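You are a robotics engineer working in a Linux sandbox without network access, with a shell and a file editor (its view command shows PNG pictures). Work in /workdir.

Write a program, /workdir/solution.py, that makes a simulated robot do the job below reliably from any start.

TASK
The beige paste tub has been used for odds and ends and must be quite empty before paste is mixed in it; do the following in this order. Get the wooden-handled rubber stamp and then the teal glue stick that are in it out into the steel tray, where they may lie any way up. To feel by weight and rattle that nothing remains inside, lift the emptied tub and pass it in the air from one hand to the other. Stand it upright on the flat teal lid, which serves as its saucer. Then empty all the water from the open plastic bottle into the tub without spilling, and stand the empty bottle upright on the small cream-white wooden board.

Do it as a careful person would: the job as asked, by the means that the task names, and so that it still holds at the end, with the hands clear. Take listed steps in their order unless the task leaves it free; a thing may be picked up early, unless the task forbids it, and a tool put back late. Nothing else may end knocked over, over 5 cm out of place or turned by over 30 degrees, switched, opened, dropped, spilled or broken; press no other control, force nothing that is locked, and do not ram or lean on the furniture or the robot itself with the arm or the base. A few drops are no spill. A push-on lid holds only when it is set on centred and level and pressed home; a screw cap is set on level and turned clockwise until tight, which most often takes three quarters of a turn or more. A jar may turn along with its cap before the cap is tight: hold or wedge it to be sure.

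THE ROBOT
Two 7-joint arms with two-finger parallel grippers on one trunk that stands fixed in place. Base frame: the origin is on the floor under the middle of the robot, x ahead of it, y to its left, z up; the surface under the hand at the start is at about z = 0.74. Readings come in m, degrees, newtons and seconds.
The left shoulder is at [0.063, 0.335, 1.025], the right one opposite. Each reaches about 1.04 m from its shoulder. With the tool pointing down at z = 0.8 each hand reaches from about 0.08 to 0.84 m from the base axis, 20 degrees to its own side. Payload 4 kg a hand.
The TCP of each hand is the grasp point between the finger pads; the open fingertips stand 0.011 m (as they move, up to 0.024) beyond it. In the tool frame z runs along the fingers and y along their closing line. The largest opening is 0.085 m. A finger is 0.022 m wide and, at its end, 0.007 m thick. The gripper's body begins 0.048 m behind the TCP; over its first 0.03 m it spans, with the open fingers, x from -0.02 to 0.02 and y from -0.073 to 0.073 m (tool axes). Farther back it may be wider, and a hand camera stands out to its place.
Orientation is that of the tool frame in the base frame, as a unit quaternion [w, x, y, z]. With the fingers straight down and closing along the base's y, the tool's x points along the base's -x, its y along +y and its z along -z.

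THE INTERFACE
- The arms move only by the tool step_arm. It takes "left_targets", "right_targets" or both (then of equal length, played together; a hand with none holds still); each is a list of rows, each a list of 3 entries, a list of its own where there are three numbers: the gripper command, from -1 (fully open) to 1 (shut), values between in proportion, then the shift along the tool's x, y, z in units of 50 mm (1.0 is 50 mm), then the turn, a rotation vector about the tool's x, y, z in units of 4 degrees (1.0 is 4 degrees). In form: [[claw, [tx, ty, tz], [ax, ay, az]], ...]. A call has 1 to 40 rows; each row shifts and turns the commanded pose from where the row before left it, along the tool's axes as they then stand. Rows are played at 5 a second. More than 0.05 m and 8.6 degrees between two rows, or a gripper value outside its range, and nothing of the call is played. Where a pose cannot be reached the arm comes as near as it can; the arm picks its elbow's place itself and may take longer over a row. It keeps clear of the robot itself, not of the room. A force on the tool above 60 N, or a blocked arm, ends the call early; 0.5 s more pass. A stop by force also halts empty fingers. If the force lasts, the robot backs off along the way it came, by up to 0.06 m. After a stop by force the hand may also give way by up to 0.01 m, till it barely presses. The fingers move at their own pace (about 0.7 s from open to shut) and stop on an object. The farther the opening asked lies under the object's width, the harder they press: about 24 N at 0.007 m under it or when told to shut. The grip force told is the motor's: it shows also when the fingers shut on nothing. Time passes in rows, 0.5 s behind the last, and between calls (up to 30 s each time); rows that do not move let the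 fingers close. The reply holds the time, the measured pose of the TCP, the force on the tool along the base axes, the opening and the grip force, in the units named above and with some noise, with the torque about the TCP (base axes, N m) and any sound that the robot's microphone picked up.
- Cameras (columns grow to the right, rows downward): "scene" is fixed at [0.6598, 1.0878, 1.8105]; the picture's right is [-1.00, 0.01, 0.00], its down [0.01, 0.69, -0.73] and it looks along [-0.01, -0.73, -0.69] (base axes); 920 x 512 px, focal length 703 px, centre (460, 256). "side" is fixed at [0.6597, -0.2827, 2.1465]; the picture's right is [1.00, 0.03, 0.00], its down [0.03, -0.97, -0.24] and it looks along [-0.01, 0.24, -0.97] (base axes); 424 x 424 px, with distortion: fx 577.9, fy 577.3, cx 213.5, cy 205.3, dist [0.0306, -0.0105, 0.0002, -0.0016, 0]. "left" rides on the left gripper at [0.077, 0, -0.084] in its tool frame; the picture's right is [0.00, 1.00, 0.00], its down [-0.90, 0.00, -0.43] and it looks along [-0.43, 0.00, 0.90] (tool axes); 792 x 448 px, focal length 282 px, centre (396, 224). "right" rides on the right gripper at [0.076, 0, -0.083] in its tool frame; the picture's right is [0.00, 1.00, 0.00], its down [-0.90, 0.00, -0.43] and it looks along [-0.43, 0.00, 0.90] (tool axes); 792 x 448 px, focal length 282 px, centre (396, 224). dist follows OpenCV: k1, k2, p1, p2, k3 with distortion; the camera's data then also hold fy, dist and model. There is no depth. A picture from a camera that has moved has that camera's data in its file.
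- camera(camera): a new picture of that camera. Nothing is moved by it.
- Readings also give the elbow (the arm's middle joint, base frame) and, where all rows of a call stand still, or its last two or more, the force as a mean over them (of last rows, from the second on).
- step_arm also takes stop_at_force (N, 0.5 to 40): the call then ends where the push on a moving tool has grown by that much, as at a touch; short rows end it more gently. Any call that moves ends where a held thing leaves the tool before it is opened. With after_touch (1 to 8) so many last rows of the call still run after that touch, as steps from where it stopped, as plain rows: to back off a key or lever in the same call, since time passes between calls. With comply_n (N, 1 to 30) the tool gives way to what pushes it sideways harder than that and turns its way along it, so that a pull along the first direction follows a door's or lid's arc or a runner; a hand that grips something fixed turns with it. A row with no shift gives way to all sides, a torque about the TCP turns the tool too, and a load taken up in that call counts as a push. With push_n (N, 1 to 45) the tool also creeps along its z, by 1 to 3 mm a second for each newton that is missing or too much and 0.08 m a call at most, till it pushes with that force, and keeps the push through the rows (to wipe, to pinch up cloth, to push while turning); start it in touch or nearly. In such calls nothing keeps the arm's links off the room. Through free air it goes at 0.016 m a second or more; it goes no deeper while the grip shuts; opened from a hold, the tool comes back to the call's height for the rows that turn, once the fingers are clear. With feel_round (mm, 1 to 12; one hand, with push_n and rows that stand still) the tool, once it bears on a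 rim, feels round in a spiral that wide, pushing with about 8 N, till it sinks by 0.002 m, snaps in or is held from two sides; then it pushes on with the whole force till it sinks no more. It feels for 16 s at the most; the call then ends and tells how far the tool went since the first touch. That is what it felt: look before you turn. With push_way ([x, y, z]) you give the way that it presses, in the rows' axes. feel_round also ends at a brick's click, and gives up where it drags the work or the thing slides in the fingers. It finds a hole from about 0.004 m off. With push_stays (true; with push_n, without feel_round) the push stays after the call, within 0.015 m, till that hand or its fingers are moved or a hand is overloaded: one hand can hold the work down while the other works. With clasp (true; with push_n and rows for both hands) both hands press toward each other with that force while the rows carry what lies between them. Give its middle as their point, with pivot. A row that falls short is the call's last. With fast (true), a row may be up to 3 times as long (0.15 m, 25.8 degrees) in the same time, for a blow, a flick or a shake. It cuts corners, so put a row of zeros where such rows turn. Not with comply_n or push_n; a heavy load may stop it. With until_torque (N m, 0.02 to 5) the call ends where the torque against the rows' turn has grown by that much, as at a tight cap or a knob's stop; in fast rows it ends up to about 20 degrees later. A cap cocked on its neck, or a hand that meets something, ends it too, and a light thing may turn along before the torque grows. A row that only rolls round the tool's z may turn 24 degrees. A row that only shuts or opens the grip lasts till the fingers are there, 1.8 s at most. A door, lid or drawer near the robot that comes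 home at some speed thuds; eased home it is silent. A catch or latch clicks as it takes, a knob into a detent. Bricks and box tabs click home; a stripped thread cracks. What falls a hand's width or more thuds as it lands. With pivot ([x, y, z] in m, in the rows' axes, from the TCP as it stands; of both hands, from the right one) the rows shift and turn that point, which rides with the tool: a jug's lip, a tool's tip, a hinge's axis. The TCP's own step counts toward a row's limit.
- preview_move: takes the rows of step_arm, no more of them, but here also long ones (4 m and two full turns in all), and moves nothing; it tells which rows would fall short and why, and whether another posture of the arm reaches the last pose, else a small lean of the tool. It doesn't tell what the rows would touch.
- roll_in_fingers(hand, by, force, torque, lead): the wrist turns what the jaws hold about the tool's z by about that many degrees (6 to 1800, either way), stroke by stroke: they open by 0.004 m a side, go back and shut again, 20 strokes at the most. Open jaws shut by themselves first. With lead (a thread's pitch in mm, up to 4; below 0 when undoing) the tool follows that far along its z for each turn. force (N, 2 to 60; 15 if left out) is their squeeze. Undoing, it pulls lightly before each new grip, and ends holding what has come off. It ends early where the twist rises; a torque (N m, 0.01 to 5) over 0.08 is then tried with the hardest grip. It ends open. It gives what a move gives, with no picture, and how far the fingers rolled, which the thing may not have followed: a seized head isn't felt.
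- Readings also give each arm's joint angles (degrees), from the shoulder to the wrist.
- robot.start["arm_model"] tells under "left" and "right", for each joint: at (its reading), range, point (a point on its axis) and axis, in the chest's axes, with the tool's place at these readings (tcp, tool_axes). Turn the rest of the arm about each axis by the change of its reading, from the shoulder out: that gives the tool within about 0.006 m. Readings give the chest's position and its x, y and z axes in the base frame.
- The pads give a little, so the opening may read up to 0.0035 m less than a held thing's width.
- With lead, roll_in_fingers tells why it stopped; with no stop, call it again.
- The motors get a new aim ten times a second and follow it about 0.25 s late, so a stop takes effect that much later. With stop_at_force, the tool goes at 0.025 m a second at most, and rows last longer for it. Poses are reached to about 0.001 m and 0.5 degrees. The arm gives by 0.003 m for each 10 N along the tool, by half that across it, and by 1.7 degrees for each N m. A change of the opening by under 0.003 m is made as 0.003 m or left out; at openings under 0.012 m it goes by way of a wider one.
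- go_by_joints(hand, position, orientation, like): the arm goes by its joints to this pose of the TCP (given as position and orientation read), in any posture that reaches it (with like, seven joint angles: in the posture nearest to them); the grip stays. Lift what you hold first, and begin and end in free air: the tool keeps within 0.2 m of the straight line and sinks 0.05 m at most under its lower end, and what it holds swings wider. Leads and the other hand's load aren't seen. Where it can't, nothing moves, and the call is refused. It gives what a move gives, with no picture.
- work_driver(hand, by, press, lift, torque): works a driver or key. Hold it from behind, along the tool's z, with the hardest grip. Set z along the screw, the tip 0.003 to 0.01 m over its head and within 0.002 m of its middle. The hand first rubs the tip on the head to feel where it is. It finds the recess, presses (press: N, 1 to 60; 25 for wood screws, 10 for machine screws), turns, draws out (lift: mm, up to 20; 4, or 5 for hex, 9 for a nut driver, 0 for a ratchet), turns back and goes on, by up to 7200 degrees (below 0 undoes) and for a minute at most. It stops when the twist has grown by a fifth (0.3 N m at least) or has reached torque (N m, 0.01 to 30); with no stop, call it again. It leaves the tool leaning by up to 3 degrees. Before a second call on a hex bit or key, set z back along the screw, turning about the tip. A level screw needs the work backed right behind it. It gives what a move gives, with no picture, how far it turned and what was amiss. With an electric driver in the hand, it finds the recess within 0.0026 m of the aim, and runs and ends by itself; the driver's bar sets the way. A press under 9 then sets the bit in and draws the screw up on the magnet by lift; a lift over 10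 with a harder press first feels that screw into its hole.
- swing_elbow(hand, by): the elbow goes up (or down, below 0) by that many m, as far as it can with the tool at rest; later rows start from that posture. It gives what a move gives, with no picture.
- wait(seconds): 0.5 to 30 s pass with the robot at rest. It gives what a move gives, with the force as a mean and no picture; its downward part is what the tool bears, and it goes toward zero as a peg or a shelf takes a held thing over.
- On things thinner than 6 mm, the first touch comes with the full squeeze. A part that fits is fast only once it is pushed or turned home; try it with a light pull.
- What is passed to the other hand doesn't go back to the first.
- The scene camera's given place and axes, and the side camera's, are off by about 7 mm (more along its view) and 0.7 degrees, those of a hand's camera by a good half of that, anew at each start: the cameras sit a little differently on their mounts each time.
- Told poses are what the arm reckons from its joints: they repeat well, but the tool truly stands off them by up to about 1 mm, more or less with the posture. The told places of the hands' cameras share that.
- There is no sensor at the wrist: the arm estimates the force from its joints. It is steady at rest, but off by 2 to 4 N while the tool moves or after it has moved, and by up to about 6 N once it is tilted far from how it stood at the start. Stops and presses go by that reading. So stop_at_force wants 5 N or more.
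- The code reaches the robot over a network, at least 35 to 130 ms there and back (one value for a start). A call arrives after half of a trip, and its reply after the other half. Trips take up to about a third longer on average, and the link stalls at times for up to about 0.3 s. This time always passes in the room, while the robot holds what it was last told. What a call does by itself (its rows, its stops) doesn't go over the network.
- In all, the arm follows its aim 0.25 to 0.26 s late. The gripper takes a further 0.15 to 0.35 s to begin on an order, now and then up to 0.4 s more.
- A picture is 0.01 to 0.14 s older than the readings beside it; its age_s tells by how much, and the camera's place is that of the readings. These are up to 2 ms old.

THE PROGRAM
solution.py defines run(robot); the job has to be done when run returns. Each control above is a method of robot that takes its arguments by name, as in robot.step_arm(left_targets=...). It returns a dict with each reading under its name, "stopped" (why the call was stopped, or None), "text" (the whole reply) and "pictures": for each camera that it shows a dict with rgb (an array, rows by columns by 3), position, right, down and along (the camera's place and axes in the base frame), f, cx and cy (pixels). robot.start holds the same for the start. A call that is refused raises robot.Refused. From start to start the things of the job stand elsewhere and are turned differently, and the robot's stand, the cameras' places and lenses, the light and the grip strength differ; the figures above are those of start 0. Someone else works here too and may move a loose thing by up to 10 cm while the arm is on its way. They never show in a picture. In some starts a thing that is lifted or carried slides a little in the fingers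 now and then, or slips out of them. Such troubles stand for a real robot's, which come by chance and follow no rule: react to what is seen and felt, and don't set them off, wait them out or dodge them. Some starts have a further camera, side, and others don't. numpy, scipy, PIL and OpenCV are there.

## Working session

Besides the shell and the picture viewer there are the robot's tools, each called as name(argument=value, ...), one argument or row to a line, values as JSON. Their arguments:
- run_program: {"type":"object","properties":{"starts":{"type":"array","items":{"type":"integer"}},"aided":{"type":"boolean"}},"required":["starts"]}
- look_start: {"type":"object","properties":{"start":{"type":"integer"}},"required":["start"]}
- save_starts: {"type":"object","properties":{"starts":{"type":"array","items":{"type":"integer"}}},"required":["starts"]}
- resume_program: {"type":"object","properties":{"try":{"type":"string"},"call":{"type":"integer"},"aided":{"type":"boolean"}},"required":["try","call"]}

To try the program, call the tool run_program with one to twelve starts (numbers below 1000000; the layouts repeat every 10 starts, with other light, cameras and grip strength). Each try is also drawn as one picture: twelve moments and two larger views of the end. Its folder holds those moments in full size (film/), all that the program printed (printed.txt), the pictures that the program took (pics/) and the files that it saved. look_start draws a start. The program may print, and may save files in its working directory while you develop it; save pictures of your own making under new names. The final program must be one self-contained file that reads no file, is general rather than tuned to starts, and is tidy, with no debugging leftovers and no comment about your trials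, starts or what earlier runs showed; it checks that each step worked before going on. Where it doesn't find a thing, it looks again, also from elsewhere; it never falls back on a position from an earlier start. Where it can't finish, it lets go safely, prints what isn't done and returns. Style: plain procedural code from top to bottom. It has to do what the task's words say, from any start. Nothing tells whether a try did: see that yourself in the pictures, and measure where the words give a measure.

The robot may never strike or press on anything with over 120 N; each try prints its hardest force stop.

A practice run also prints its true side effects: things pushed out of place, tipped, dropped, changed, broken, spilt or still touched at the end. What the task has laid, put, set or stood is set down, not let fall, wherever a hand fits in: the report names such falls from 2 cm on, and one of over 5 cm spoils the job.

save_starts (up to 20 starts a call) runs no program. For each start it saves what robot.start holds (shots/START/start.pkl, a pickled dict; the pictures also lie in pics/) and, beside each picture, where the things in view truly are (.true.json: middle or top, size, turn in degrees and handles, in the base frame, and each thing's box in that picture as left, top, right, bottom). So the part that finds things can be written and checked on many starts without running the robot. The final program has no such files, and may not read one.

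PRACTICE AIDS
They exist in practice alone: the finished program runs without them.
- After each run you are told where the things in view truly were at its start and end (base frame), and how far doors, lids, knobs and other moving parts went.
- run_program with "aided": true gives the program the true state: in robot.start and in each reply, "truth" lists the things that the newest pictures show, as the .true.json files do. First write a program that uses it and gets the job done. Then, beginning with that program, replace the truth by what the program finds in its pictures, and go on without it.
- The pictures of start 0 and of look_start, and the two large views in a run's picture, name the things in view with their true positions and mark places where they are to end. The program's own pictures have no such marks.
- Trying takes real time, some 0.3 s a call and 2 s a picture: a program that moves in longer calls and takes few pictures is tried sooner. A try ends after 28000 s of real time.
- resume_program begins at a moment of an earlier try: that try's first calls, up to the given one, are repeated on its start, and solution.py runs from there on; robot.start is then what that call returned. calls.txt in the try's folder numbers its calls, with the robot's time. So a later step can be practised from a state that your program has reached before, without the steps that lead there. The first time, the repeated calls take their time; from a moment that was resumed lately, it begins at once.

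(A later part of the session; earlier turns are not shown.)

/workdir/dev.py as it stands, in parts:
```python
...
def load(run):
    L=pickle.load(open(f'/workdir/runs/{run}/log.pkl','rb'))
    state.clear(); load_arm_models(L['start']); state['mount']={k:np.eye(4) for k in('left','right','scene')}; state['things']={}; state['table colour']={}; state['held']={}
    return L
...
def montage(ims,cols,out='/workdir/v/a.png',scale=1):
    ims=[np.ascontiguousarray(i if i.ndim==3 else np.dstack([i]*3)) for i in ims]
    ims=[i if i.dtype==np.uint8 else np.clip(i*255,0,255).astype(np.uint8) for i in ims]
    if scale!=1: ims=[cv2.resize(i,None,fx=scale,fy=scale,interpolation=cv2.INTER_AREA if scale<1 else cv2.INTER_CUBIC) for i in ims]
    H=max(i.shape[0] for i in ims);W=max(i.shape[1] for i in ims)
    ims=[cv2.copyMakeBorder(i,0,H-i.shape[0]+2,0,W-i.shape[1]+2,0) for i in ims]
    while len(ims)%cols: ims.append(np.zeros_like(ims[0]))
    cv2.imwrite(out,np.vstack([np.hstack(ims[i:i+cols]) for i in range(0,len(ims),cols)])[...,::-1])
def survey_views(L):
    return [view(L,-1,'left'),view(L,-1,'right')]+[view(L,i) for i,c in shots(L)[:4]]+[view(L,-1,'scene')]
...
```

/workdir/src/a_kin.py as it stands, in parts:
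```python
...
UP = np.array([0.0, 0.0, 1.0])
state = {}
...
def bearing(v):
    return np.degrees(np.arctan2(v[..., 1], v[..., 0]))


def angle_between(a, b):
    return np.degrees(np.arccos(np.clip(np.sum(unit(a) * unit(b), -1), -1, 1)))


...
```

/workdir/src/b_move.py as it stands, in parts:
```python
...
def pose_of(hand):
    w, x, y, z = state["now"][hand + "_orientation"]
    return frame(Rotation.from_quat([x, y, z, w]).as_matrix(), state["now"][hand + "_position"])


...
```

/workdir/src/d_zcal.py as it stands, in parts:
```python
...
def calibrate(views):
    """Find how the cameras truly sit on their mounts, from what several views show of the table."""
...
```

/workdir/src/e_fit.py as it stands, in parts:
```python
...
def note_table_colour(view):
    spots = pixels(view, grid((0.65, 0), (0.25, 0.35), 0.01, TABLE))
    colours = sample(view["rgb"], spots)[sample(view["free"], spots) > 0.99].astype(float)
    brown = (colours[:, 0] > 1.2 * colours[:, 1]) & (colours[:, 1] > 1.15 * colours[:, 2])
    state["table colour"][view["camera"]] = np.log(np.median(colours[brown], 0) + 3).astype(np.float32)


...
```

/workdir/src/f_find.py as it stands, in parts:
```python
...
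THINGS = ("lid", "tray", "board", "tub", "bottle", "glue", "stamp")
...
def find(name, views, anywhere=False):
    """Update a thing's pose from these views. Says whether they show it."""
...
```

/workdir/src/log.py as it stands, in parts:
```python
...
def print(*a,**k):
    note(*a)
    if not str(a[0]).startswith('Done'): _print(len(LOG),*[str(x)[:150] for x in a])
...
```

```bash
cd /workdir && awk -F'[][ ]' '$2>=125' runs/014_start102/out.txt | cut -c1-170 | head -90
```

```text
[126 t316 c140]   hold bottle [0.436, -0.277, 0.802] 50d q0.62->0.62 by 0mm 0d
[130 t324 c141]   hold bottle [0.446, -0.32, 0.827] 75d q0.63->0.63 by 0mm 0d
[134 t333 c142]   hold bottle [0.486, -0.323, 0.894] 100d q0.54->0.60 by 1mm 1d
[138 t340 c143]   hold bottle [0.572, -0.233, 1.001] 134d q0.54->0.54 by 0mm 0d
[141 t355 c143] Done: pour the water into the tub
[142 t355 c145] STOPPED stopped in row 22 (left hand): the held thing left the tool; the commanded pose is now the measured one
[142 t355 c145] SOUND heard: thud
[142 t363 c145]   enter FAILED left the board 269
[142 t363 c145] Trying again, as the bottle has slipped out of the left hand.
[144 t365 c145] STOPPED stopped in row 5 (left hand): the held thing left the tool; the commanded pose is now the measured one
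[145 t372 c145]   enter left its place of rest n45 k4 s0.97 1 [0.4, 0.45, 1.12] y-30 p60 dq1
[148 t372 c145]   find lid True [0.501, -0.103, 0.74] 0d q0.78
[148 t372 c146]   find tray True [0.536, 0.217, 0.74] 0d q0.60
[148 t372 c146]   find board True [0.953, 0.233, 0.74] 0d q0.92
[148 t372 c146]   find tub True [0.5, -0.102, 0.753] 0d q0.86
[148 t372 c147]   find bottle False [0.462, -0.175, 0.849] 15d q0.08
[148 t372 c147]   find glue True [0.529, 0.236, 0.823] 0d q0.76
[148 t372 c151]   find stamp True [0.48, 0.2, 0.806] 0d q0.50
[149 t382 c153]   enter right a view n484 k79 s2.44 1 [0.49, -0.27, 1.08] y105 p65 dq0
[151 t385 c153]   enter right its place of rest n43 k2 s1.00 1 [0.4, -0.45, 1.12] y60 p60 dq3
[151 t385 c155]   find bottle True [0.743, 0.092, 0.74] 0d q0.72
[153 t407 c167]   enter left the bottle n12 k9 s1.97 1 [0.67, 0.16, 0.88] y-45 p21 dq15
[156 t407 c168]   find bottle True [0.743, 0.092, 0.74] 0d q0.75
[158 t415 c168]   take left bottle 0.0591 [-0.5, 0.2, 1.3]
[161 t418 c170] STOPPED stopped in row 10 (left hand): the held thing left the tool; the commanded pose is now the measured one
[161 t426 c170]   enter FAILED left the board 277
[161 t426 c170] Trying again, as the bottle has slipped out of the left hand.
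[164 t434 c170]   enter left its place of rest n45 k4 s0.97 1 [0.4, 0.45, 1.12] y-30 p60 dq1
[167 t434 c170]   find lid True [0.501, -0.103, 0.74] 0d q0.78
[167 t434 c170]   find tray True [0.535, 0.217, 0.74] 0d q0.61
[167 t434 c171]   find board True [0.953, 0.232, 0.74] 0d q0.91
[167 t434 c171]   find tub True [0.5, -0.102, 0.753] 0d q0.87
[167 t434 c171]   find bottle False [0.742, 0.092, 0.821] 0d q0.02
[167 t434 c172]   find glue True [0.529, 0.236, 0.823] 0d q0.76
[167 t434 c176]   find stamp True [0.48, 0.2, 0.806] 0d q0.48
[168 t434 c178] STOPPED stopped in row 3 (left hand): the held thing left the tool; the commanded pose is now the measured one
[168 t434 c178] SOUND heard: thud, thud
[168 t445 c178]   enter FAILED left a view 413
[168 t445 c178] Trying again, as the left hand was stopped: stopped in row 3 (left hand): the held thing left the tool; the commanded pose is now the measured one.
[169 t445 c178] SOUND heard: thud
[169 t446 c178]   enter left its place of rest n45 k4 s1.00 1 [0.4, 0.45, 1.12] y-30 p60 dq1
[172 t446 c178]   find lid True [0.501, -0.103, 0.74] 0d q0.78
[172 t446 c179]   find tray True [0.535, 0.217, 0.74] 0d q0.57
[172 t446 c179]   find board True [0.953, 0.232, 0.74] 0d q0.91
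[172 t446 c179]   find tub True [0.5, -0.102, 0.753] 0d q0.87
[172 t446 c180]   find bottle False [0.742, 0.092, 0.821] 0d q0.02
[172 t446 c180]   find glue True [0.529, 0.236, 0.823] 0d q0.76
[172 t446 c184]   find stamp True [0.48, 0.201, 0.806] 0d q0.49
[173 t459 c186]   enter left a view n413 k55 s2.42 1 [0.65, 0.07, 1.06] y16 p65 dq1
[175 t464 c186]   enter left its place of rest n37 k4 s0.98 1 [0.4, 0.45, 1.12] y-30 p60 dq4
[175 t464 c188]   find bottle False [0.742, 0.092, 0.821] 0d q0.01
[176 t471 c190]   enter right a view n372 k63 s2.44 1 [0.68, -0.32, 0.98] y44 p65 dq0
[178 t475 c190]   enter right its place of rest n43 k2 s0.99 1 [0.4, -0.45, 1.12] y61 p60 dq2
[178 t475 c192]   find bottle False [0.742, 0.092, 0.821] 0d q0.01
[179 t482 c193]   enter left a view n364 k39 s2.42 1 [0.68, 0.27, 0.97] y-45 p65 dq0
[181 t486 c194]   enter left its place of rest n45 k1 s0.98 1 [0.4, 0.45, 1.12] y-90 p40 dq0
[181 t486 c196]   find bottle False [0.742, 0.092, 0.821] 0d q0.01
[182 t492 c198]   enter right a view n466 k75 s2.44 1 [0.45, -0.35, 0.97] y90 p65 dq1
[184 t494 c198]   enter right its place of rest n43 k2 s0.99 1 [0.4, -0.45, 1.12] y60 p60 dq2
[184 t494 c201]   find bottle False [0.742, 0.092, 0.821] 0d q0.01
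[185 t502 c202]   enter left a view n407 k23 s2.03 1 [0.47, 0.3, 0.97] y-105 p65 dq0
[187 t505 c202]   enter left its place of rest n45 k0 s0.99 1 [0.4, 0.45, 1.12] y-90 p60 dq1
[187 t505 c206]   find bottle False [0.742, 0.092, 0.821] 0d q0.01
[187 t505 c206] Trying again, as the bottle is not to be seen.
[190 t505 c206]   find lid True [0.501, -0.103, 0.74] 0d q0.79
[190 t505 c208]   find tray True [0.535, 0.218, 0.74] 0d q0.59
[190 t505 c208]   find board True [0.953, 0.232, 0.74] 0d q0.90
[190 t505 c208]   find tub True [0.5, -0.102, 0.753] 0d q0.87
[190 t505 c209]   find bottle False [0.742, 0.092, 0.821] 0d q0.02
[190 t505 c209]   find glue True [0.529, 0.236, 0.823] 0d q0.75
[190 t505 c213]   find stamp True [0.48, 0.199, 0.806] 0d q0.48
[191 t524 c215]   enter left a view n423 k35 s2.43 1 [0.69, 0.18, 1.06] y-60 p65 dq0
[193 t528 c216]   enter left its place of rest n45 k0 s0.98 1 [0.4, 0.45, 1.12] y-90 p60 dq0
[193 t528 c217]   find bottle False [0.742, 0.092, 0.821] 0d q0.01
[194 t534 c219]   enter right a view n371 k63 s2.44 1 [0.68, -0.32, 0.97] y44 p65 dq3
[196 t538 c219]   enter right its place of rest n43 k2 s0.99 1 [0.4, -0.45, 1.12] y60 p60 dq2
[196 t538 c222]   find bottle False [0.742, 0.092, 0.821] 0d q0.01
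[197 t545 c223]   enter left a view n367 k35 s2.43 1 [0.7, 0.29, 0.97] y-60 p65 dq1
[199 t550 c223]   enter left its place of rest n45 k0 s0.99 1 [0.4, 0.45, 1.12] y-90 p60 dq1
[199 t550 c226]   find bottle False [0.742, 0.092, 0.821] 0d q0.01
[200 t557 c228]   enter right a view n470 k75 s2.44 1 [0.45, -0.35, 0.98] y89 p65 dq1
[202 t560 c228]   enter right its place of rest n43 k2 s0.99 1 [0.4, -0.45, 1.12] y61 p60 dq2
[202 t560 c231]   find bottle False [0.742, 0.092, 0.821] 0d q0.01
[203 t568 c233]   enter left a view n408 k23 s2.03 1 [0.48, 0.3, 0.98] y-105 p65 dq0
[205 t571 c233]   enter left its place of rest n45 k0 s0.99 1 [0.4, 0.45, 1.12] y-89 p60 dq0
[205 t571 c237]   find bottle False [0.742, 0.092, 0.821] 0d q0.01
[205 t571 c237] Trying again, as the bottle is not to be seen.
[208 t571 c237]   find lid True [0.501, -0.103, 0.74] 0d q0.78
[208 t571 c238]   find tray True [0.535, 0.217, 0.74] 0d q0.58
[208 t571 c239]   find board True [0.953, 0.232, 0.74] 0d q0.86
```

```bash
cd /workdir && for s in 100 101 102 103; do ls -la --time-style=full-iso runs/014_start$s | awk '{print $7,$9}' | tr '\n' ' ' | cut -c1-330; echo; done; head -12 runs/014_start102/out.txt | cut -c1-120; head -9 runs/014_start101/out.txt | cut -c1-120
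cat > w1.py <<'E'
from dev import *
import resource,time
def mem(s): print(s, resource.getrusage(resource.RUSAGE_SELF).ru_maxrss//1024,'MB',round(time.process_time(),1),round(time.time()-T0,1))
T0=time.time()
mem('start')
L=load(sys.argv[1]); mem('load')
V=survey_views(L)
for v in (V[0],V[1],V[-1]): note_table_colour(v)
mem('views'); calibrate(V); mem('cal')
state['lost']=set()
for n in THINGS: print(find(n,V),end=' '); mem(n)
E
python3 w1.py 014_start102
```

```text
  06:07:36.359616396 . 05:58:04.679589067 .. 00:00:00.000000000 calls.txt 06:07:36.239616391 film 00:00:00.000000000 film.png 05:59:12.107592290 out.txt 05:57:45.559603264 pics 05:57:21.563587005 printed.txt 05:57:21.167586986 solution.py 

  06:25:49.415668651 . 05:58:04.679589067 .. 00:00:00.000000000 calls.txt 06:25:49.399668651 film 00:00:00.000000000 film.png 06:25:24.483667459 log.pkl 06:25:24.303667451 out.txt 06:25:14.591666987 pics 05:56:30.740672995 printed.txt 05:56:30.407092338 solution.py 

  06:32:04.739686594 . 05:58:04.679589067 .. 00:00:00.000000000 calls.txt 06:32:04.715686593 film 00:00:00.000000000 film.png 06:31:32.411685049 log.pkl 06:31:32.363685046 out.txt 06:31:24.679684679 pics 06:31:32.363685046 printed.txt 05:57:20.369783528 solution.py 

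  06:26:14.659669858 . 05:58:04.679589067 .. 00:00:00.000000000 calls.txt 06:26:14.639669857 film 00:00:00.000000000 film.png 06:25:48.831668623 log.pkl 06:25:48.799668622 out.txt 06:25:37.723668092 pics 05:57:18.343586851 printed.txt 05:57:17.951136684 solution.py 

[8 t13 c3]   find lid True [0.5, -0.102, 0.74] 0d q0.95
[8 t13 c7]   find tray True [0.536, 0.217, 0.74] 0d q0.74
[8 t13 c17]   find board True [0.953, 0.233, 0.74] 0d q0.95
[8 t13 c19]   find tub True [0.682, -0.071, 0.74] 0d q0.84
[8 t13 c22]   find bottle True [0.677, -0.264, 0.74] 0d q0.59
[8 t13 c69]   find glue True [0.652, -0.097, 0.839] 0d q0.68
[8 t13 c72]   find stamp True [0.696, -0.062, 0.813] 0d q0.64
[8 t13 c72] Done: find the things
[9 t16 c72]   enter right its place of rest n45 k4 s0.97 1 [0.4, -0.45, 1.12] y30 p60 dq21
[11 t22 c72]   enter left the tub's rim n19 k6 s0.76 1 [0.67, -0.05, 0.9] y-62 p20 dq8
[14 t22 c73]   find tub True [0.681, -0.071, 0.74] 0d q0.85
[16 t30 c73]   touch left 0.0mm calls 1
[8 t12 c3]   find lid True [0.448, -0.132, 0.74] 0d q0.93
[8 t12 c6]   find tray True [0.464, 0.218, 0.74] 0d q0.74
[8 t12 c13]   find board True [0.881, 0.134, 0.74] 0d q0.79
[8 t12 c15]   find tub True [0.611, -0.07, 0.74] 0d q0.78
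[8 t12 c17]   find bottle True [0.529, -0.288, 0.74] 0d q0.42
[8 t12 c24]   find glue True [0.581, -0.096, 0.84] 0d q0.65
[8 t12 c34]   find stamp True [0.626, -0.061, 0.813] 0d q0.59
[8 t12 c34] Done: find the things
[9 t45 c34]   enter right its place of rest n37 k0 s0.74 J [0.4, -0.45, 1.12] y89 p60 dq200
start 92 MB 0.9 0.0
load 213 MB 1.0 0.1
views 235 MB 1.0 0.1
cal 276 MB 3.2 1.5
True lid 329 MB 4.1 2.3
True tray 396 MB 9.0 7.0
True board 449 MB 20.2 17.9
True tub 496 MB 24.1 20.3
True bottle 556 MB 27.7 23.9
True glue 627 MB 35.6 31.3
True stamp 676 MB 38.1 33.8
```

View /workdir/runs/014_start102/film.png

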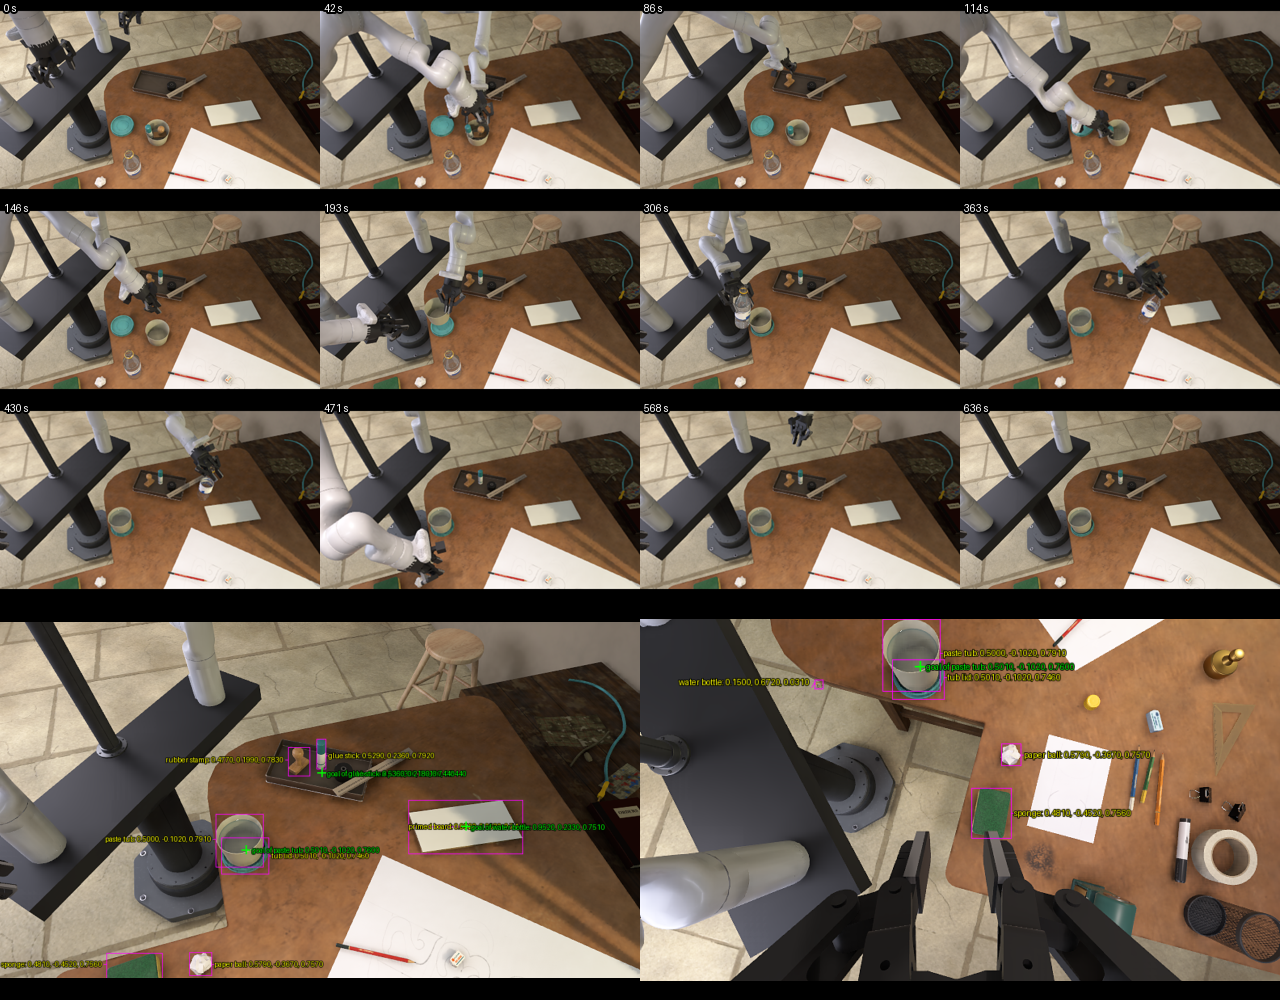

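```bash
cd /workdir && cat > w2.py <<'E'
from dev import *
L=load('014_start102')
for i in list(range(138,146))+list(range(155,171)):
    e=L['log'][i]; n=e['now']; state['now']=n; p=pose_of('left')
    print(i+1,e['control'],e['args'],round(n['t'],1),np.round(n['left_position'],3),f"y{bearing(p[:3,2]):.0f} p{90-angle_between(p[:3,2],-UP):.0f} ytilt{90-angle_between(p[:3,1],-UP):.0f}",n['left_gripper_width'],n['left_grasp_force'],n['left_wrist_force'],n.get('sound'),list(e['held']))
print(L['log'][141]['now']['text'][:1500])
ims=[L['log'][i-1]['pictures'][c]['rgb'] for i,c in ((146,'left'),(165,'left'),(166,'right'),(167,'scene'))]
ims+=[cv2.imread(f)[...,::-1] for f in sorted(glob.glob('runs/014_start102/film/*'))[7:9]]
montage(ims,2,scale=0.75)
E
python3 w2.py | cut -c1-260; ls runs/014_start102/film; cat runs/014_start102/calls.txt | sed -n 140,146p
```

```text
139 step_arm {'left_targets': 1} 342.5 [ 0.532 -0.157  0.922] y-30 p20 ytilt-20 0.0605 17.2 [1.6, -1.8, 0.2] None ['left']
140 wait {'seconds': 5} 348.3 [ 0.532 -0.157  0.922] y-30 p20 ytilt-20 0.0605 17.5 [1.4, -1.5, 0.0] None ['left']
141 step_arm {'left_targets': 31} 355.3 [ 0.476 -0.148  0.961] y-30 p20 ytilt-15 0.0605 17.1 [0.7, -0.6, 1.5] None ['left']
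142 step_arm {'left_targets': 31} 362.6 [0.798 0.112 0.952] y-16 p21 ytilt-5 0.026 19.9 [0.4, -2.4, 1.9] None ['left']
143 step_arm {'left_targets': 1} 365.2 [0.798 0.112 0.952] y-16 p21 ytilt-5 0.026 5.6 [0.3, -2.2, 0.9] None []
144 step_arm {'left_targets': 7} 366.8 [0.758 0.123 0.967] y-16 p21 ytilt-5 0.0248 0.0 [1.9, -0.9, 1.1] None []
145 step_arm {'left_targets': 15} 371.5 [0.401 0.451 1.121] y-30 p60 ytilt-0 0.0248 0.2 [-0.5, -0.5, 0.2] None []
146 camera {'camera': 'left'} 371.5 [0.401 0.451 1.121] y-30 p60 ytilt-0 0.0248 0.2 [-0.5, -0.5, 0.2] None []
156 camera {'camera': 'scene'} 407.3 [0.672 0.164 0.885] y-45 p21 ytilt-0 0.0851 0.0 [0.3, -1.3, 0.8] None []
157 step_arm {'left_targets': 11} 412.8 [0.742 0.092 0.854] y-45 p20 ytilt0 0.0851 0.0 [-0.3, 0.3, 1.7] None []
158 step_arm {'left_targets': 1} 414.7 [0.742 0.092 0.855] y-45 p20 ytilt0 0.0591 19.3 [-0.5, 0.2, 1.3] None []
159 step_arm {'left_targets': 4} 416.3 [0.742 0.091 0.864] y-45 p20 ytilt0 0.0591 19.3 [-0.8, 0.6, 0.0] None ['left']
160 step_arm {'left_targets': 6} 418.3 [0.742 0.092 0.936] y-45 p20 ytilt0 0.0591 18.9 [-0.5, -0.2, -0.3] None ['left']
161 step_arm {'left_targets': 13} 426.3 [0.888 0.19  0.941] y-24 p20 ytilt-0 0.0244 13.9 [2.0, -2.8, 4.4] None ['left']
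162 step_arm {'left_targets': 1} 428.1 [0.888 0.19  0.941] y-24 p20 ytilt0 0.0269 2.7 [2.4, -2.9, 3.6] None []
163 step_arm {'left_targets': 7} 430.3 [0.82  0.221 0.968] y-24 p20 ytilt0 0.0269 3.4 [-0.4, -1.8, -0.4] None []
164 step_arm {'left_targets': 15} 434.5 [0.4   0.45  1.121] y-30 p60 ytilt0 0.026 2.2 [1.8, -1.3, 0.5] None []
165 camera {'camera': 'left'} 434.5 [0.4   0.45  1.121] y-30 p60 ytilt0 0.026 2.2 [1.8, -1.3, 0.5] None []
166 camera {'camera': 'right'} 434.5 [0.4   0.45  1.121] y-30 p60 ytilt0 0.026 2.2 [1.8, -1.3, 0.5] None []
167 camera {'camera': 'scene'} 434.5 [0.4   0.45  1.121] y-30 p60 ytilt0 0.026 2.2 [1.8, -1.3, 0.5] None []
168 step_arm {'left_targets': 14} 444.8 [0.449 0.374 1.109] y-21 p61 ytilt-0 0.0248 0.0 [0.5, -0.7, 2.0] None []
169 step_arm {'left_targets': 3} 446.2 [0.4  0.45 1.12] y-30 p60 ytilt0 0.0248 0.0 [-0.1, -1.5, 1.6] None []
170 camera {'camera': 'left'} 446.2 [0.4  0.45 1.12] y-30 p60 ytilt0 0.0248 0.0 [-0.1, -1.5, 1.6] None []
171 camera {'camera': 'right'} 446.2 [0.4  0.45 1.12] y-30 p60 ytilt0 0.0248 0.0 [-0.1, -1.5, 1.6] None []
t: 362.6
left_position: [0.798, 0.1117, 0.9515]
left_orientation: [0.103, 0.819, -0.078, 0.559]
left_wrist_force: [0.4, -2.4, 1.9]
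left_ft_torque: [-0.02, -0.08, 0.49]
left_gripper_width: 0.026
left_grasp_force: 19.9
left_joint angles: [0.2, 49.2, -26.1, 98.9, -14.3, -36.8, 24.2]
left_elbow: [0.3769, 0.335, 1.3022]
right_position: [0.3999, -0.45, 1.1204]
right_orientation: [-0.129, 0.837, 0.483, 0.223]
right_wrist_force: [0.4, 0.0, -0.8]
right_ft_torque: [-0.1, 0.01, 0.07]
right_gripper_width: 0.0308
right_grasp_force: 0.1
right_joint angles: [-5.4, 8.5, 45.8, 93.4, -33.8, 92.4, 113.6]
right_elbow: [0.1261, -0.3441, 1.4399]
left joints allow a turn about the tool's z of: [350.0, -340.0]
chest position: [-0.0, 0.0001, 1.0247]
chest axes: [[1.0, 0.0, 0.0], [0.0, 1.0, 0.0], [0.0, 0.0, 1.0]]
heard: thud
stopped in row 22 (left hand): the held thing left the tool; the commanded pose is now the measured one
00_0s.png
01_42s.png
02_86s.png
03_114s.png
04_146s.png
05_193s.png
06_306s.png
07_363s.png
08_430s.png
09_471s.png
10_568s.png
11_636s.png
140 348.3 s wait
141 355.3 s step_arm
142 362.6 s step_arm
143 365.2 s step_arm
144 366.8 s step_arm
145 371.5 s step_arm
146 371.8 s camera
```

View /workdir/v/a.png

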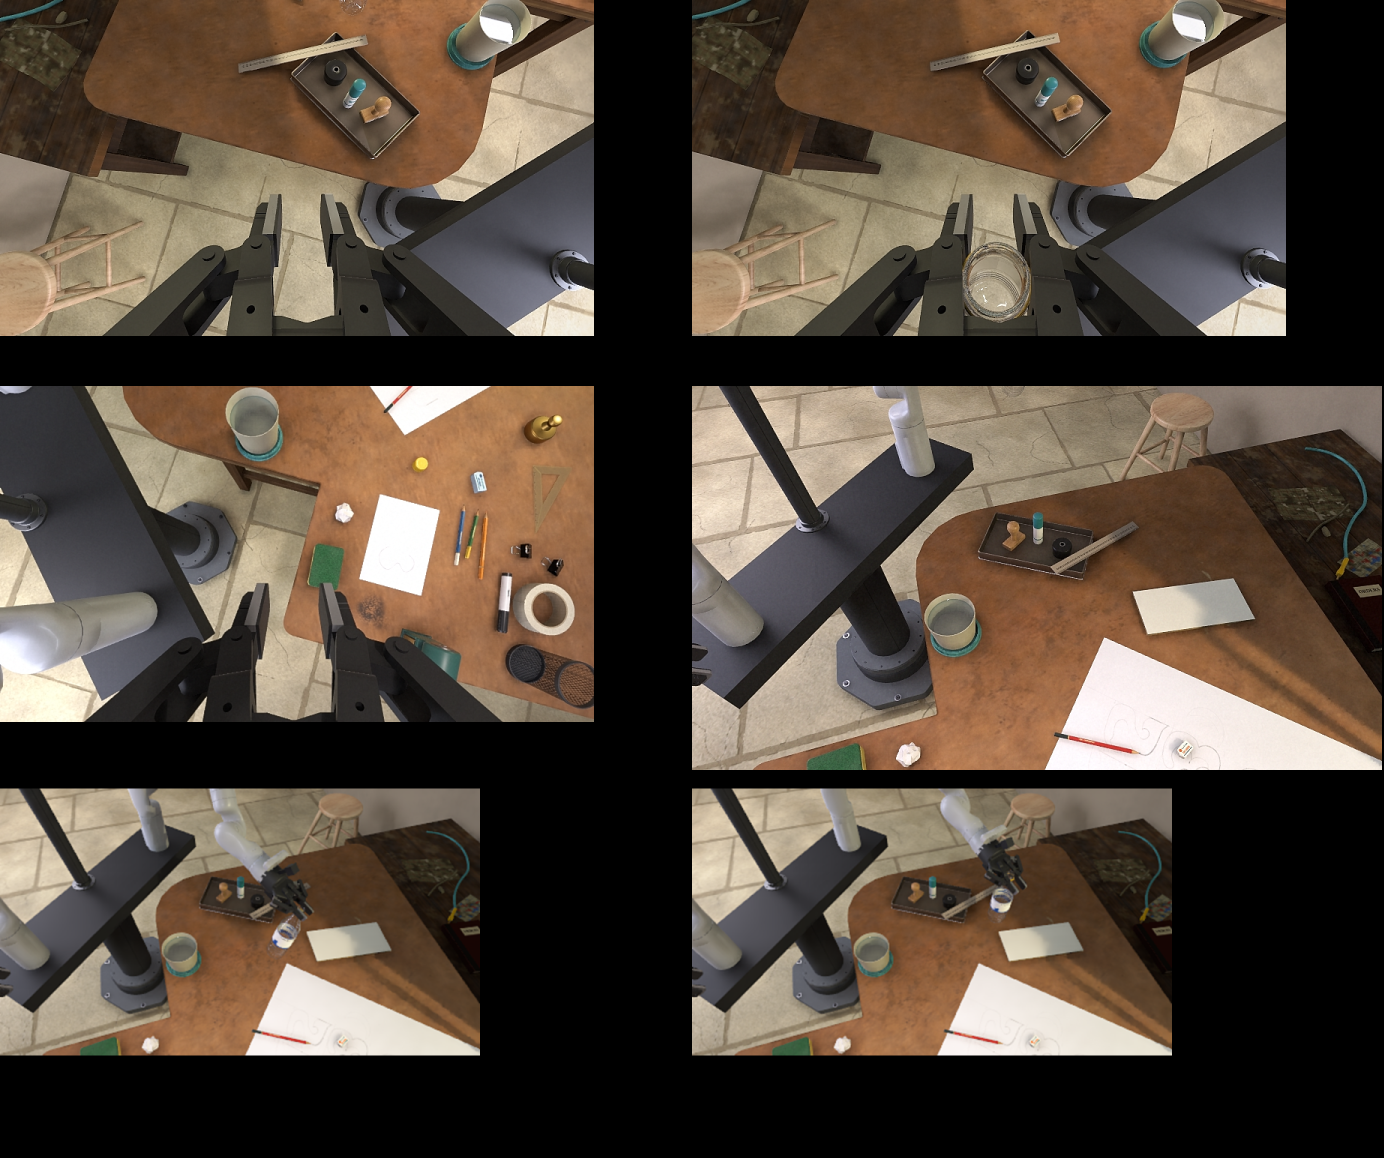

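```bash
cd /workdir && for d in runs/01[0-4]_*; do [ -f $d/out.txt ] && awk -v d=${d##*/} '/hold /{ for(i=1;i<=NF;i++) if($i=="by"){mm=$(i+1)+0; dg=$(i+2)+0; if(mm>=5||dg>=5) print d,$0}} /SOUND|STOPPED|Trying/{print d,$0}' $d/out.txt; done | grep -v 014_start102 | cut -c1-170 | head -60; grep -n "hold\|touch\|take" runs/014_start102/out.txt | cut -c1-120 | head -30
```

```text
010_start20 [75 t160 c57]   hold tub [0.553, 0.006, 0.87] 2d ERR [-1, 2, 1] true tilt 0 q0.33->0.80 by 7mm 2d
010_start20 [90 t187 c62]   hold tub [0.418, -0.109, 0.832] 0d ERR [-1, 2, 1] true tilt 1 q0.24->0.74 by 5mm 1d
010_start29 [51 t120 c50] Trying again, as the right hand finds no way to the tray.
010_start29 [54 t120 c59] Trying again, as the right hand finds no way to the tray.
010_start29 [57 t120 c65] Trying again, as the right hand finds no way to the tray.
010_start29 [60 t120 c72] Trying again, as the right hand finds no way to the tray.
010_start29 [63 t120 c78] Trying again, as the right hand finds no way to the tray.
010_start29 [66 t120 c84] Trying again, as the right hand finds no way to the tray.
011_start20 [79 t157 c58]   hold tub [0.549, 0.004, 0.872] 3d ERR [1, 2, 0] true tilt 1 q0.47->0.84 by 7mm 3d
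011_start20 [94 t184 c65]   hold tub [0.423, -0.109, 0.834] 3d ERR [0, 0, 1] true tilt 2 q0.37->0.52 by 5mm 3d
011_start24 [82 t167 c60] Trying again, as the right hand finds no way to the other hand.
011_start24 [104 t209 c69]   hold tub [0.546, -0.001, 0.874] 1d ERR [-1, 1, 2] true tilt 1 q0.45->0.79 by 7mm 2d
011_start24 [178 t355 c101]   hold bottle [0.925, 0.129, 0.771] 5d ERR [0, 1, 1] true tilt 5 q0.30->0.52 by 2mm 5d
011_start27 [90 t184 c73]   hold tub [0.405, -0.017, 0.834] 2d ERR [1, -1, 2] true tilt 1 q0.25->0.64 by 6mm 2d
011_start27 [145 t304 c104]   hold bottle [0.96, 0.234, 0.827] 2d ERR [0, -3, -1] true tilt 3 q0.21->0.50 by 6mm 2d
011_start27 [149 t307 c105] Trying again, as the bottle is not to be seen in the left hand.
011_start27 [164 t334 c117]   hold bottle [0.987, 0.247, 0.778] 26d ERR [-17, -5, 0] true tilt 1 q0.20->0.35 by 15mm 26d
011_start27 [171 t343 c117]   hold bottle [0.972, 0.24, 0.756] 2d ERR [-7, -3, 9] true tilt 25 q0.22->0.36 by 9mm 2d
011_start27 [173 t347 c117] Trying again, as the bottle does not stand true on the board.
011_start27 [192 t374 c124] Trying again, as the left hand finds no way to the board.
011_start27 [220 t454 c149] Trying again, as the bottle is not to be seen.
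011_start27 [238 t508 c172] Trying again, as the bottle is not to be seen.
011_start27 [256 t558 c192] Trying again, as the bottle is not to be seen.
011_start29 [75 t161 c63]   hold tub [0.556, 0.003, 0.871] 1d ERR [0, 1, 0] true tilt 1 q0.43->0.78 by 7mm 1d
011_start29 [90 t190 c69]   hold tub [0.385, 0.01, 0.834] 2d ERR [2, 1, 0] true tilt 2 q0.28->0.64 by 6mm 2d
013_start31 [73 t143 c50]   hold tub [0.554, 0.005, 0.871] 1d ERR [1, 1, 0] true tilt 1 q0.33->0.74 by 7mm 1d
013_start31 [88 t171 c56]   hold tub [0.445, -0.14, 0.83] 2d ERR [-1, -1, -1] true tilt 2 q0.38->0.66 by 7mm 2d
013_start31 [120 t229 c85]   hold bottle [0.367, -0.147, 0.845] 15d ERR [-1, 1, -2] true tilt 15 q0.42->0.59 by 5mm 0d
013_start32 [71 t143 c54]   hold tub [0.553, 0.002, 0.87] 1d ERR [0, 0, 1] true tilt 0 q0.47->0.71 by 5mm 1d
013_start32 [86 t169 c58]   hold tub [0.504, -0.1, 0.834] 2d ERR [-1, 0, 0] true tilt 1 q0.29->0.83 by 5mm 2d
013_start33 [79 t155 c52]   hold tub [0.551, 0.004, 0.872] 1d ERR [1, 1, 2] true tilt 1 q0.39->0.80 by 5mm 1d
013_start33 [97 t183 c56]   hold tub [0.475, -0.152, 0.833] 1d ERR [0, -1, 0] true tilt 1 q0.26->0.68 by 6mm 1d
013_start33 [129 t244 c83]   hold bottle [0.396, -0.164, 0.846] 15d ERR [0, 0, -1] true tilt 15 q0.36->0.58 by 5mm 1d
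013_start35 [75 t155 c61]   hold tub [0.553, 0.004, 0.869] 0d ERR [-1, 0, 0] true tilt 1 q0.29->0.73 by 5mm 0d
013_start35 [93 t191 c67]   hold tub [0.322, -0.01, 0.835] 1d ERR [0, -2, 1] true tilt 1 q0.42->0.69 by 5mm 1d
013_start36 [88 t175 c60]   hold tub [0.363, -0.128, 0.832] 2d ERR [-2, -1, 0] true tilt 1 q0.41->0.67 by 5mm 2d
013_start36 [120 t242 c90]   hold bottle [0.448, -0.132, 0.845] 15d ERR [-2, 1, -1] true tilt 15 q0.36->0.54 by 6mm 1d
013_start37 [73 t156 c56]   hold tub [0.556, 0.009, 0.871] 3d ERR [-1, -1, 0] true tilt 4 q0.25->0.82 by 8mm 3d
013_start37 [88 t182 c62]   hold tub [0.397, -0.016, 0.834] 2d ERR [-1, -1, -1] true tilt 2 q0.26->0.61 by 5mm 2d
013_start37 [120 t248 c92]   hold bottle [0.446, -0.08, 0.844] 15d ERR [-1, 2, -2] true tilt 15 q0.46->0.61 by 5mm 1d
013_start38 [75 t150 c54]   hold tub [0.552, 0.003, 0.872] 2d ERR [0, 1, 0] true tilt 1 q0.48->0.76 by 5mm 2d
013_start38 [90 t176 c59]   hold tub [0.489, -0.175, 0.834] 1d ERR [1, 0, 1] true tilt 2 q0.29->0.76 by 6mm 1d
014_start103 [90 t196 c112]   hold tub [0.476, -0.149, 0.839] 1d q0.28->0.64 by 6mm 1d
014_start104 [96 t244 c105]   hold tub [0.523, -0.205, 0.838] 2d q0.39->0.66 by 5mm 2d
014_start105 [75 t167 c101]   hold tub [0.547, 0.003, 0.871] 0d q0.49->0.80 by 5mm 0d
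014_start105 [90 t200 c107]   hold tub [0.326, -0.011, 0.835] 0d q0.50->0.67 by 5mm 0d
014_start105 [122 t312 c143]   hold bottle [0.409, -0.013, 0.847] 16d q0.47->0.59 by 5mm 0d
014_start106 [78 t206 c102]   hold tub [0.547, 0.004, 0.871] 2d q0.39->0.77 by 5mm 2d
014_start107 [75 t164 c111]   hold tub [0.546, 0.002, 0.871] 0d q0.36->0.72 by 5mm 0d
014_start108 [92 t246 c106]   hold tub [0.49, -0.174, 0.838] 1d q0.53->0.69 by 6mm 1d
014_start109 [77 t164 c116]   hold tub [0.554, 0.007, 0.87] 4d q0.27->0.69 by 6mm 4d
014_start109 [148 t370 c167]   hold bottle [0.994, 0.267, 0.833] 4d q0.20->0.47 by 6mm 5d
12:[16 t30 c73]   touch left 0.0mm calls 1
16:[23 t49 c75]   take right stamp 0.0313 [0.5, -0.1, -0.5]
20:[33 t80 c79]   touch right 2.8mm calls 1
29:[49 t114 c90]   take right glue 0.0244 [-0.4, 0.4, -1.6]
32:[57 t133 c93]   touch right -0.7mm calls 1
37:[69 t151 c95]   take right tub 0.0064 [-0.8, 1.3, -1.7]
39:[75 t159 c97]   hold tub [0.546, 0.002, 0.872] 1d q0.29->0.74 by 4mm 0d
41:[80 t169 c99]   hold tub [0.547, 0.002, 0.871] 1d q0.69->0.76 by 1mm 1d
42:[82 t176 c99]   take left tub 0.0069 [-0.4, -0.5, 3.2]
48:[90 t192 c104]   hold tub [0.501, -0.104, 0.833] 1d q0.35->0.70 by 4mm 1d
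50:[94 t196 c105]   hold tub [0.5, -0.104, 0.773] 0d q0.72->0.72 by 0mm 0d
51:[96 t203 c105]   touch left 0.5mm calls 1
52:[99 t203 c106]   hold tub [0.5, -0.102, 0.753] 0d q0.73->0.73 by 0mm 0d
59:[113 t289 c136]   take left bottle 0.0607 [-0.4, -1.3, 3.5]
63:[122 t305 c139]   hold bottle [0.461, -0.176, 0.846] 15d q0.59->0.62 by 1mm 1d
64:[126 t316 c140]   hold bottle [0.436, -0.277, 0.802] 50d q0.62->0.62 by 0mm 0d
65:[130 t324 c141]   hold bottle [0.446, -0.32, 0.827] 75d q0.63->0.63 by 0mm 0d
66:[134 t333 c142]   hold bottle [0.486, -0.323, 0.894] 100d q0.54->0.60 by 1mm 1d
67:[138 t340 c143]   hold bottle [0.572, -0.233, 1.001] 134d q0.54->0.54 by 0mm 0d
87:[158 t415 c168]   take left bottle 0.0591 [-0.5, 0.2, 1.3]
```

```bash
cd /workdir && python3 - <<'E' | cut -c1-420
import pickle
L=pickle.load(open('runs/013_start31/log.pkl','rb'))
for t in L['start']['truth']:
    if any(k in t['name'] for k in('bottle','paste tub','ruler')): print(t)
last=[e for e in L['log'] if e['truth']][-1]
for t in last['truth']:
    if any(k in t['name'] for k in('bottle','paste tub')): print(t)
print(sorted({t['name'] for t in L['start']['truth']}))
print(L['start'].keys())
E
cat summ.py; cp -r src src_014
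```

```text
{'name': 'paste tub', 'centre': [0.611, -0.071, 0.778], 'size': [0.108, 0.105, 0.075], 'yaw': -140.0, 'tilt': 0, 'foot_top_z': [0.74, 0.815]}
{'name': 'water bottle', 'centre': [0.528, -0.288, 0.846], 'size': [0.064, 0.064, 0.213], 'yaw': 46.0, 'tilt': 0, 'foot_top_z': [0.74, 0.953]}
{'name': 'ruler', 'centre': [0.611, 0.28, 0.764], 'size': [0.305, 0.026, 0.002], 'yaw': -112.0, 'tilt': 13, 'foot_top_z': [0.74, 0.788]}
{'name': 'paste tub', 'centre': [0.448, -0.133, 0.791], 'size': [0.108, 0.105, 0.075], 'yaw': -51.0, 'tilt': 0, 'foot_top_z': [0.753, 0.828]}
{'name': 'water bottle', 'centre': [0.877, 0.128, 0.855], 'size': [0.064, 0.064, 0.213], 'yaw': 10.0, 'tilt': 0, 'foot_top_z': [0.748, 0.961]}
['glue stick', 'paste tub', 'pot sharpener', 'primed board', 'rubber stamp', 'ruler', 'steel tray', 'tub lid', 'water bottle']
dict_keys(['stopped', 'text', 't', 'left_position', 'left_orientation', 'left_wrist_force', 'left_ft_torque', 'left_gripper_width', 'left_grasp_force', 'left_joint angles', 'left_elbow', 'right_position', 'right_orientation', 'right_wrist_force', 'right_ft_torque', 'right_gripper_width', 'right_grasp_force', 'right_joint angles', 'right_elbow', 'chest position', 'chest axes', 'truth', 'pictures', 'arm_model'])
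import sys,re,glob,numpy as np
for d in sorted(sum([glob.glob('runs/'+a+'*') for a in sys.argv[1:]],[])):
    T=open(d+'/out.txt').read().split('\n'); o=[]; q={}
    for l in T:
        m=re.search(r'\[(\d+) .*(find|hold) (\w+) ',l)
        if m:
            k=m[2][0]+m[3][:3]; qq=re.findall(r'(?:q|->)(\d\.\d\d)',l)
            if 'False' in l: o.append(f'{m[1]}:MISS {m[3]}'); continue
            if qq: q[k]=min(q.get(k,1),float(qq[-1]))
            e=re.search(r'(\d+)d ERR \[(.*)\] true tilt (\w+)',l)
            if e:
                v=eval(e[2]); dt=abs(int(e[1])-int(e[3])) if e[3]!='None' else 0
                if np.abs(v).max()>5 or (m[2]=='hold' and dt>4): o.append(f'{m[1]}:{k} err{list(v)} tilt{e[1]}/{e[3]}')
            b=re.search(r'by (\d+)mm (\d+)d',l)
            if b and (int(b[1])>8 or int(b[2])>5): o.append(f'{m[1]}:{k} slid {b[1]}mm {b[2]}d')
        m=re.search(r'\[(\d+) .*touch \w+ (\S+)mm calls (\d+)',l)
        if m and (abs(float(m[2]))>5.5 or m[3]!='1'): o.append(f'{m[1]}:touch {m[2]}/{m[3]}')
        m=re.search(r'\[(\d+) .*enter \w+ (.*) n\d+ k\d+ s(\S+) (\w) ',l)
        if m and (m[4]=='J' or (float(m[3])<0.5)): o.append(f'{m[1]}:{m[2]} s{m[3]} {m[4]}')
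        if 'Trying' in l or 'STOP' in l or 'SOUND' in l or 'Not done' in l or 'REFUS' in l: o.append(l.split(' ')[0][1:]+':'+l.split('] ',1)[1][:90])
    hand=re.findall(r'take (\w)\w+ (\w)',''.join(T))
    print(d[5:],' '.join(a+b for a,b in hand),'|',' '.join(f'{k}{v:.2f}'[:4]+f'{v:.2f}'[1:] for k,v in q.items() if v<0.5),'|','; '.join(o))
```

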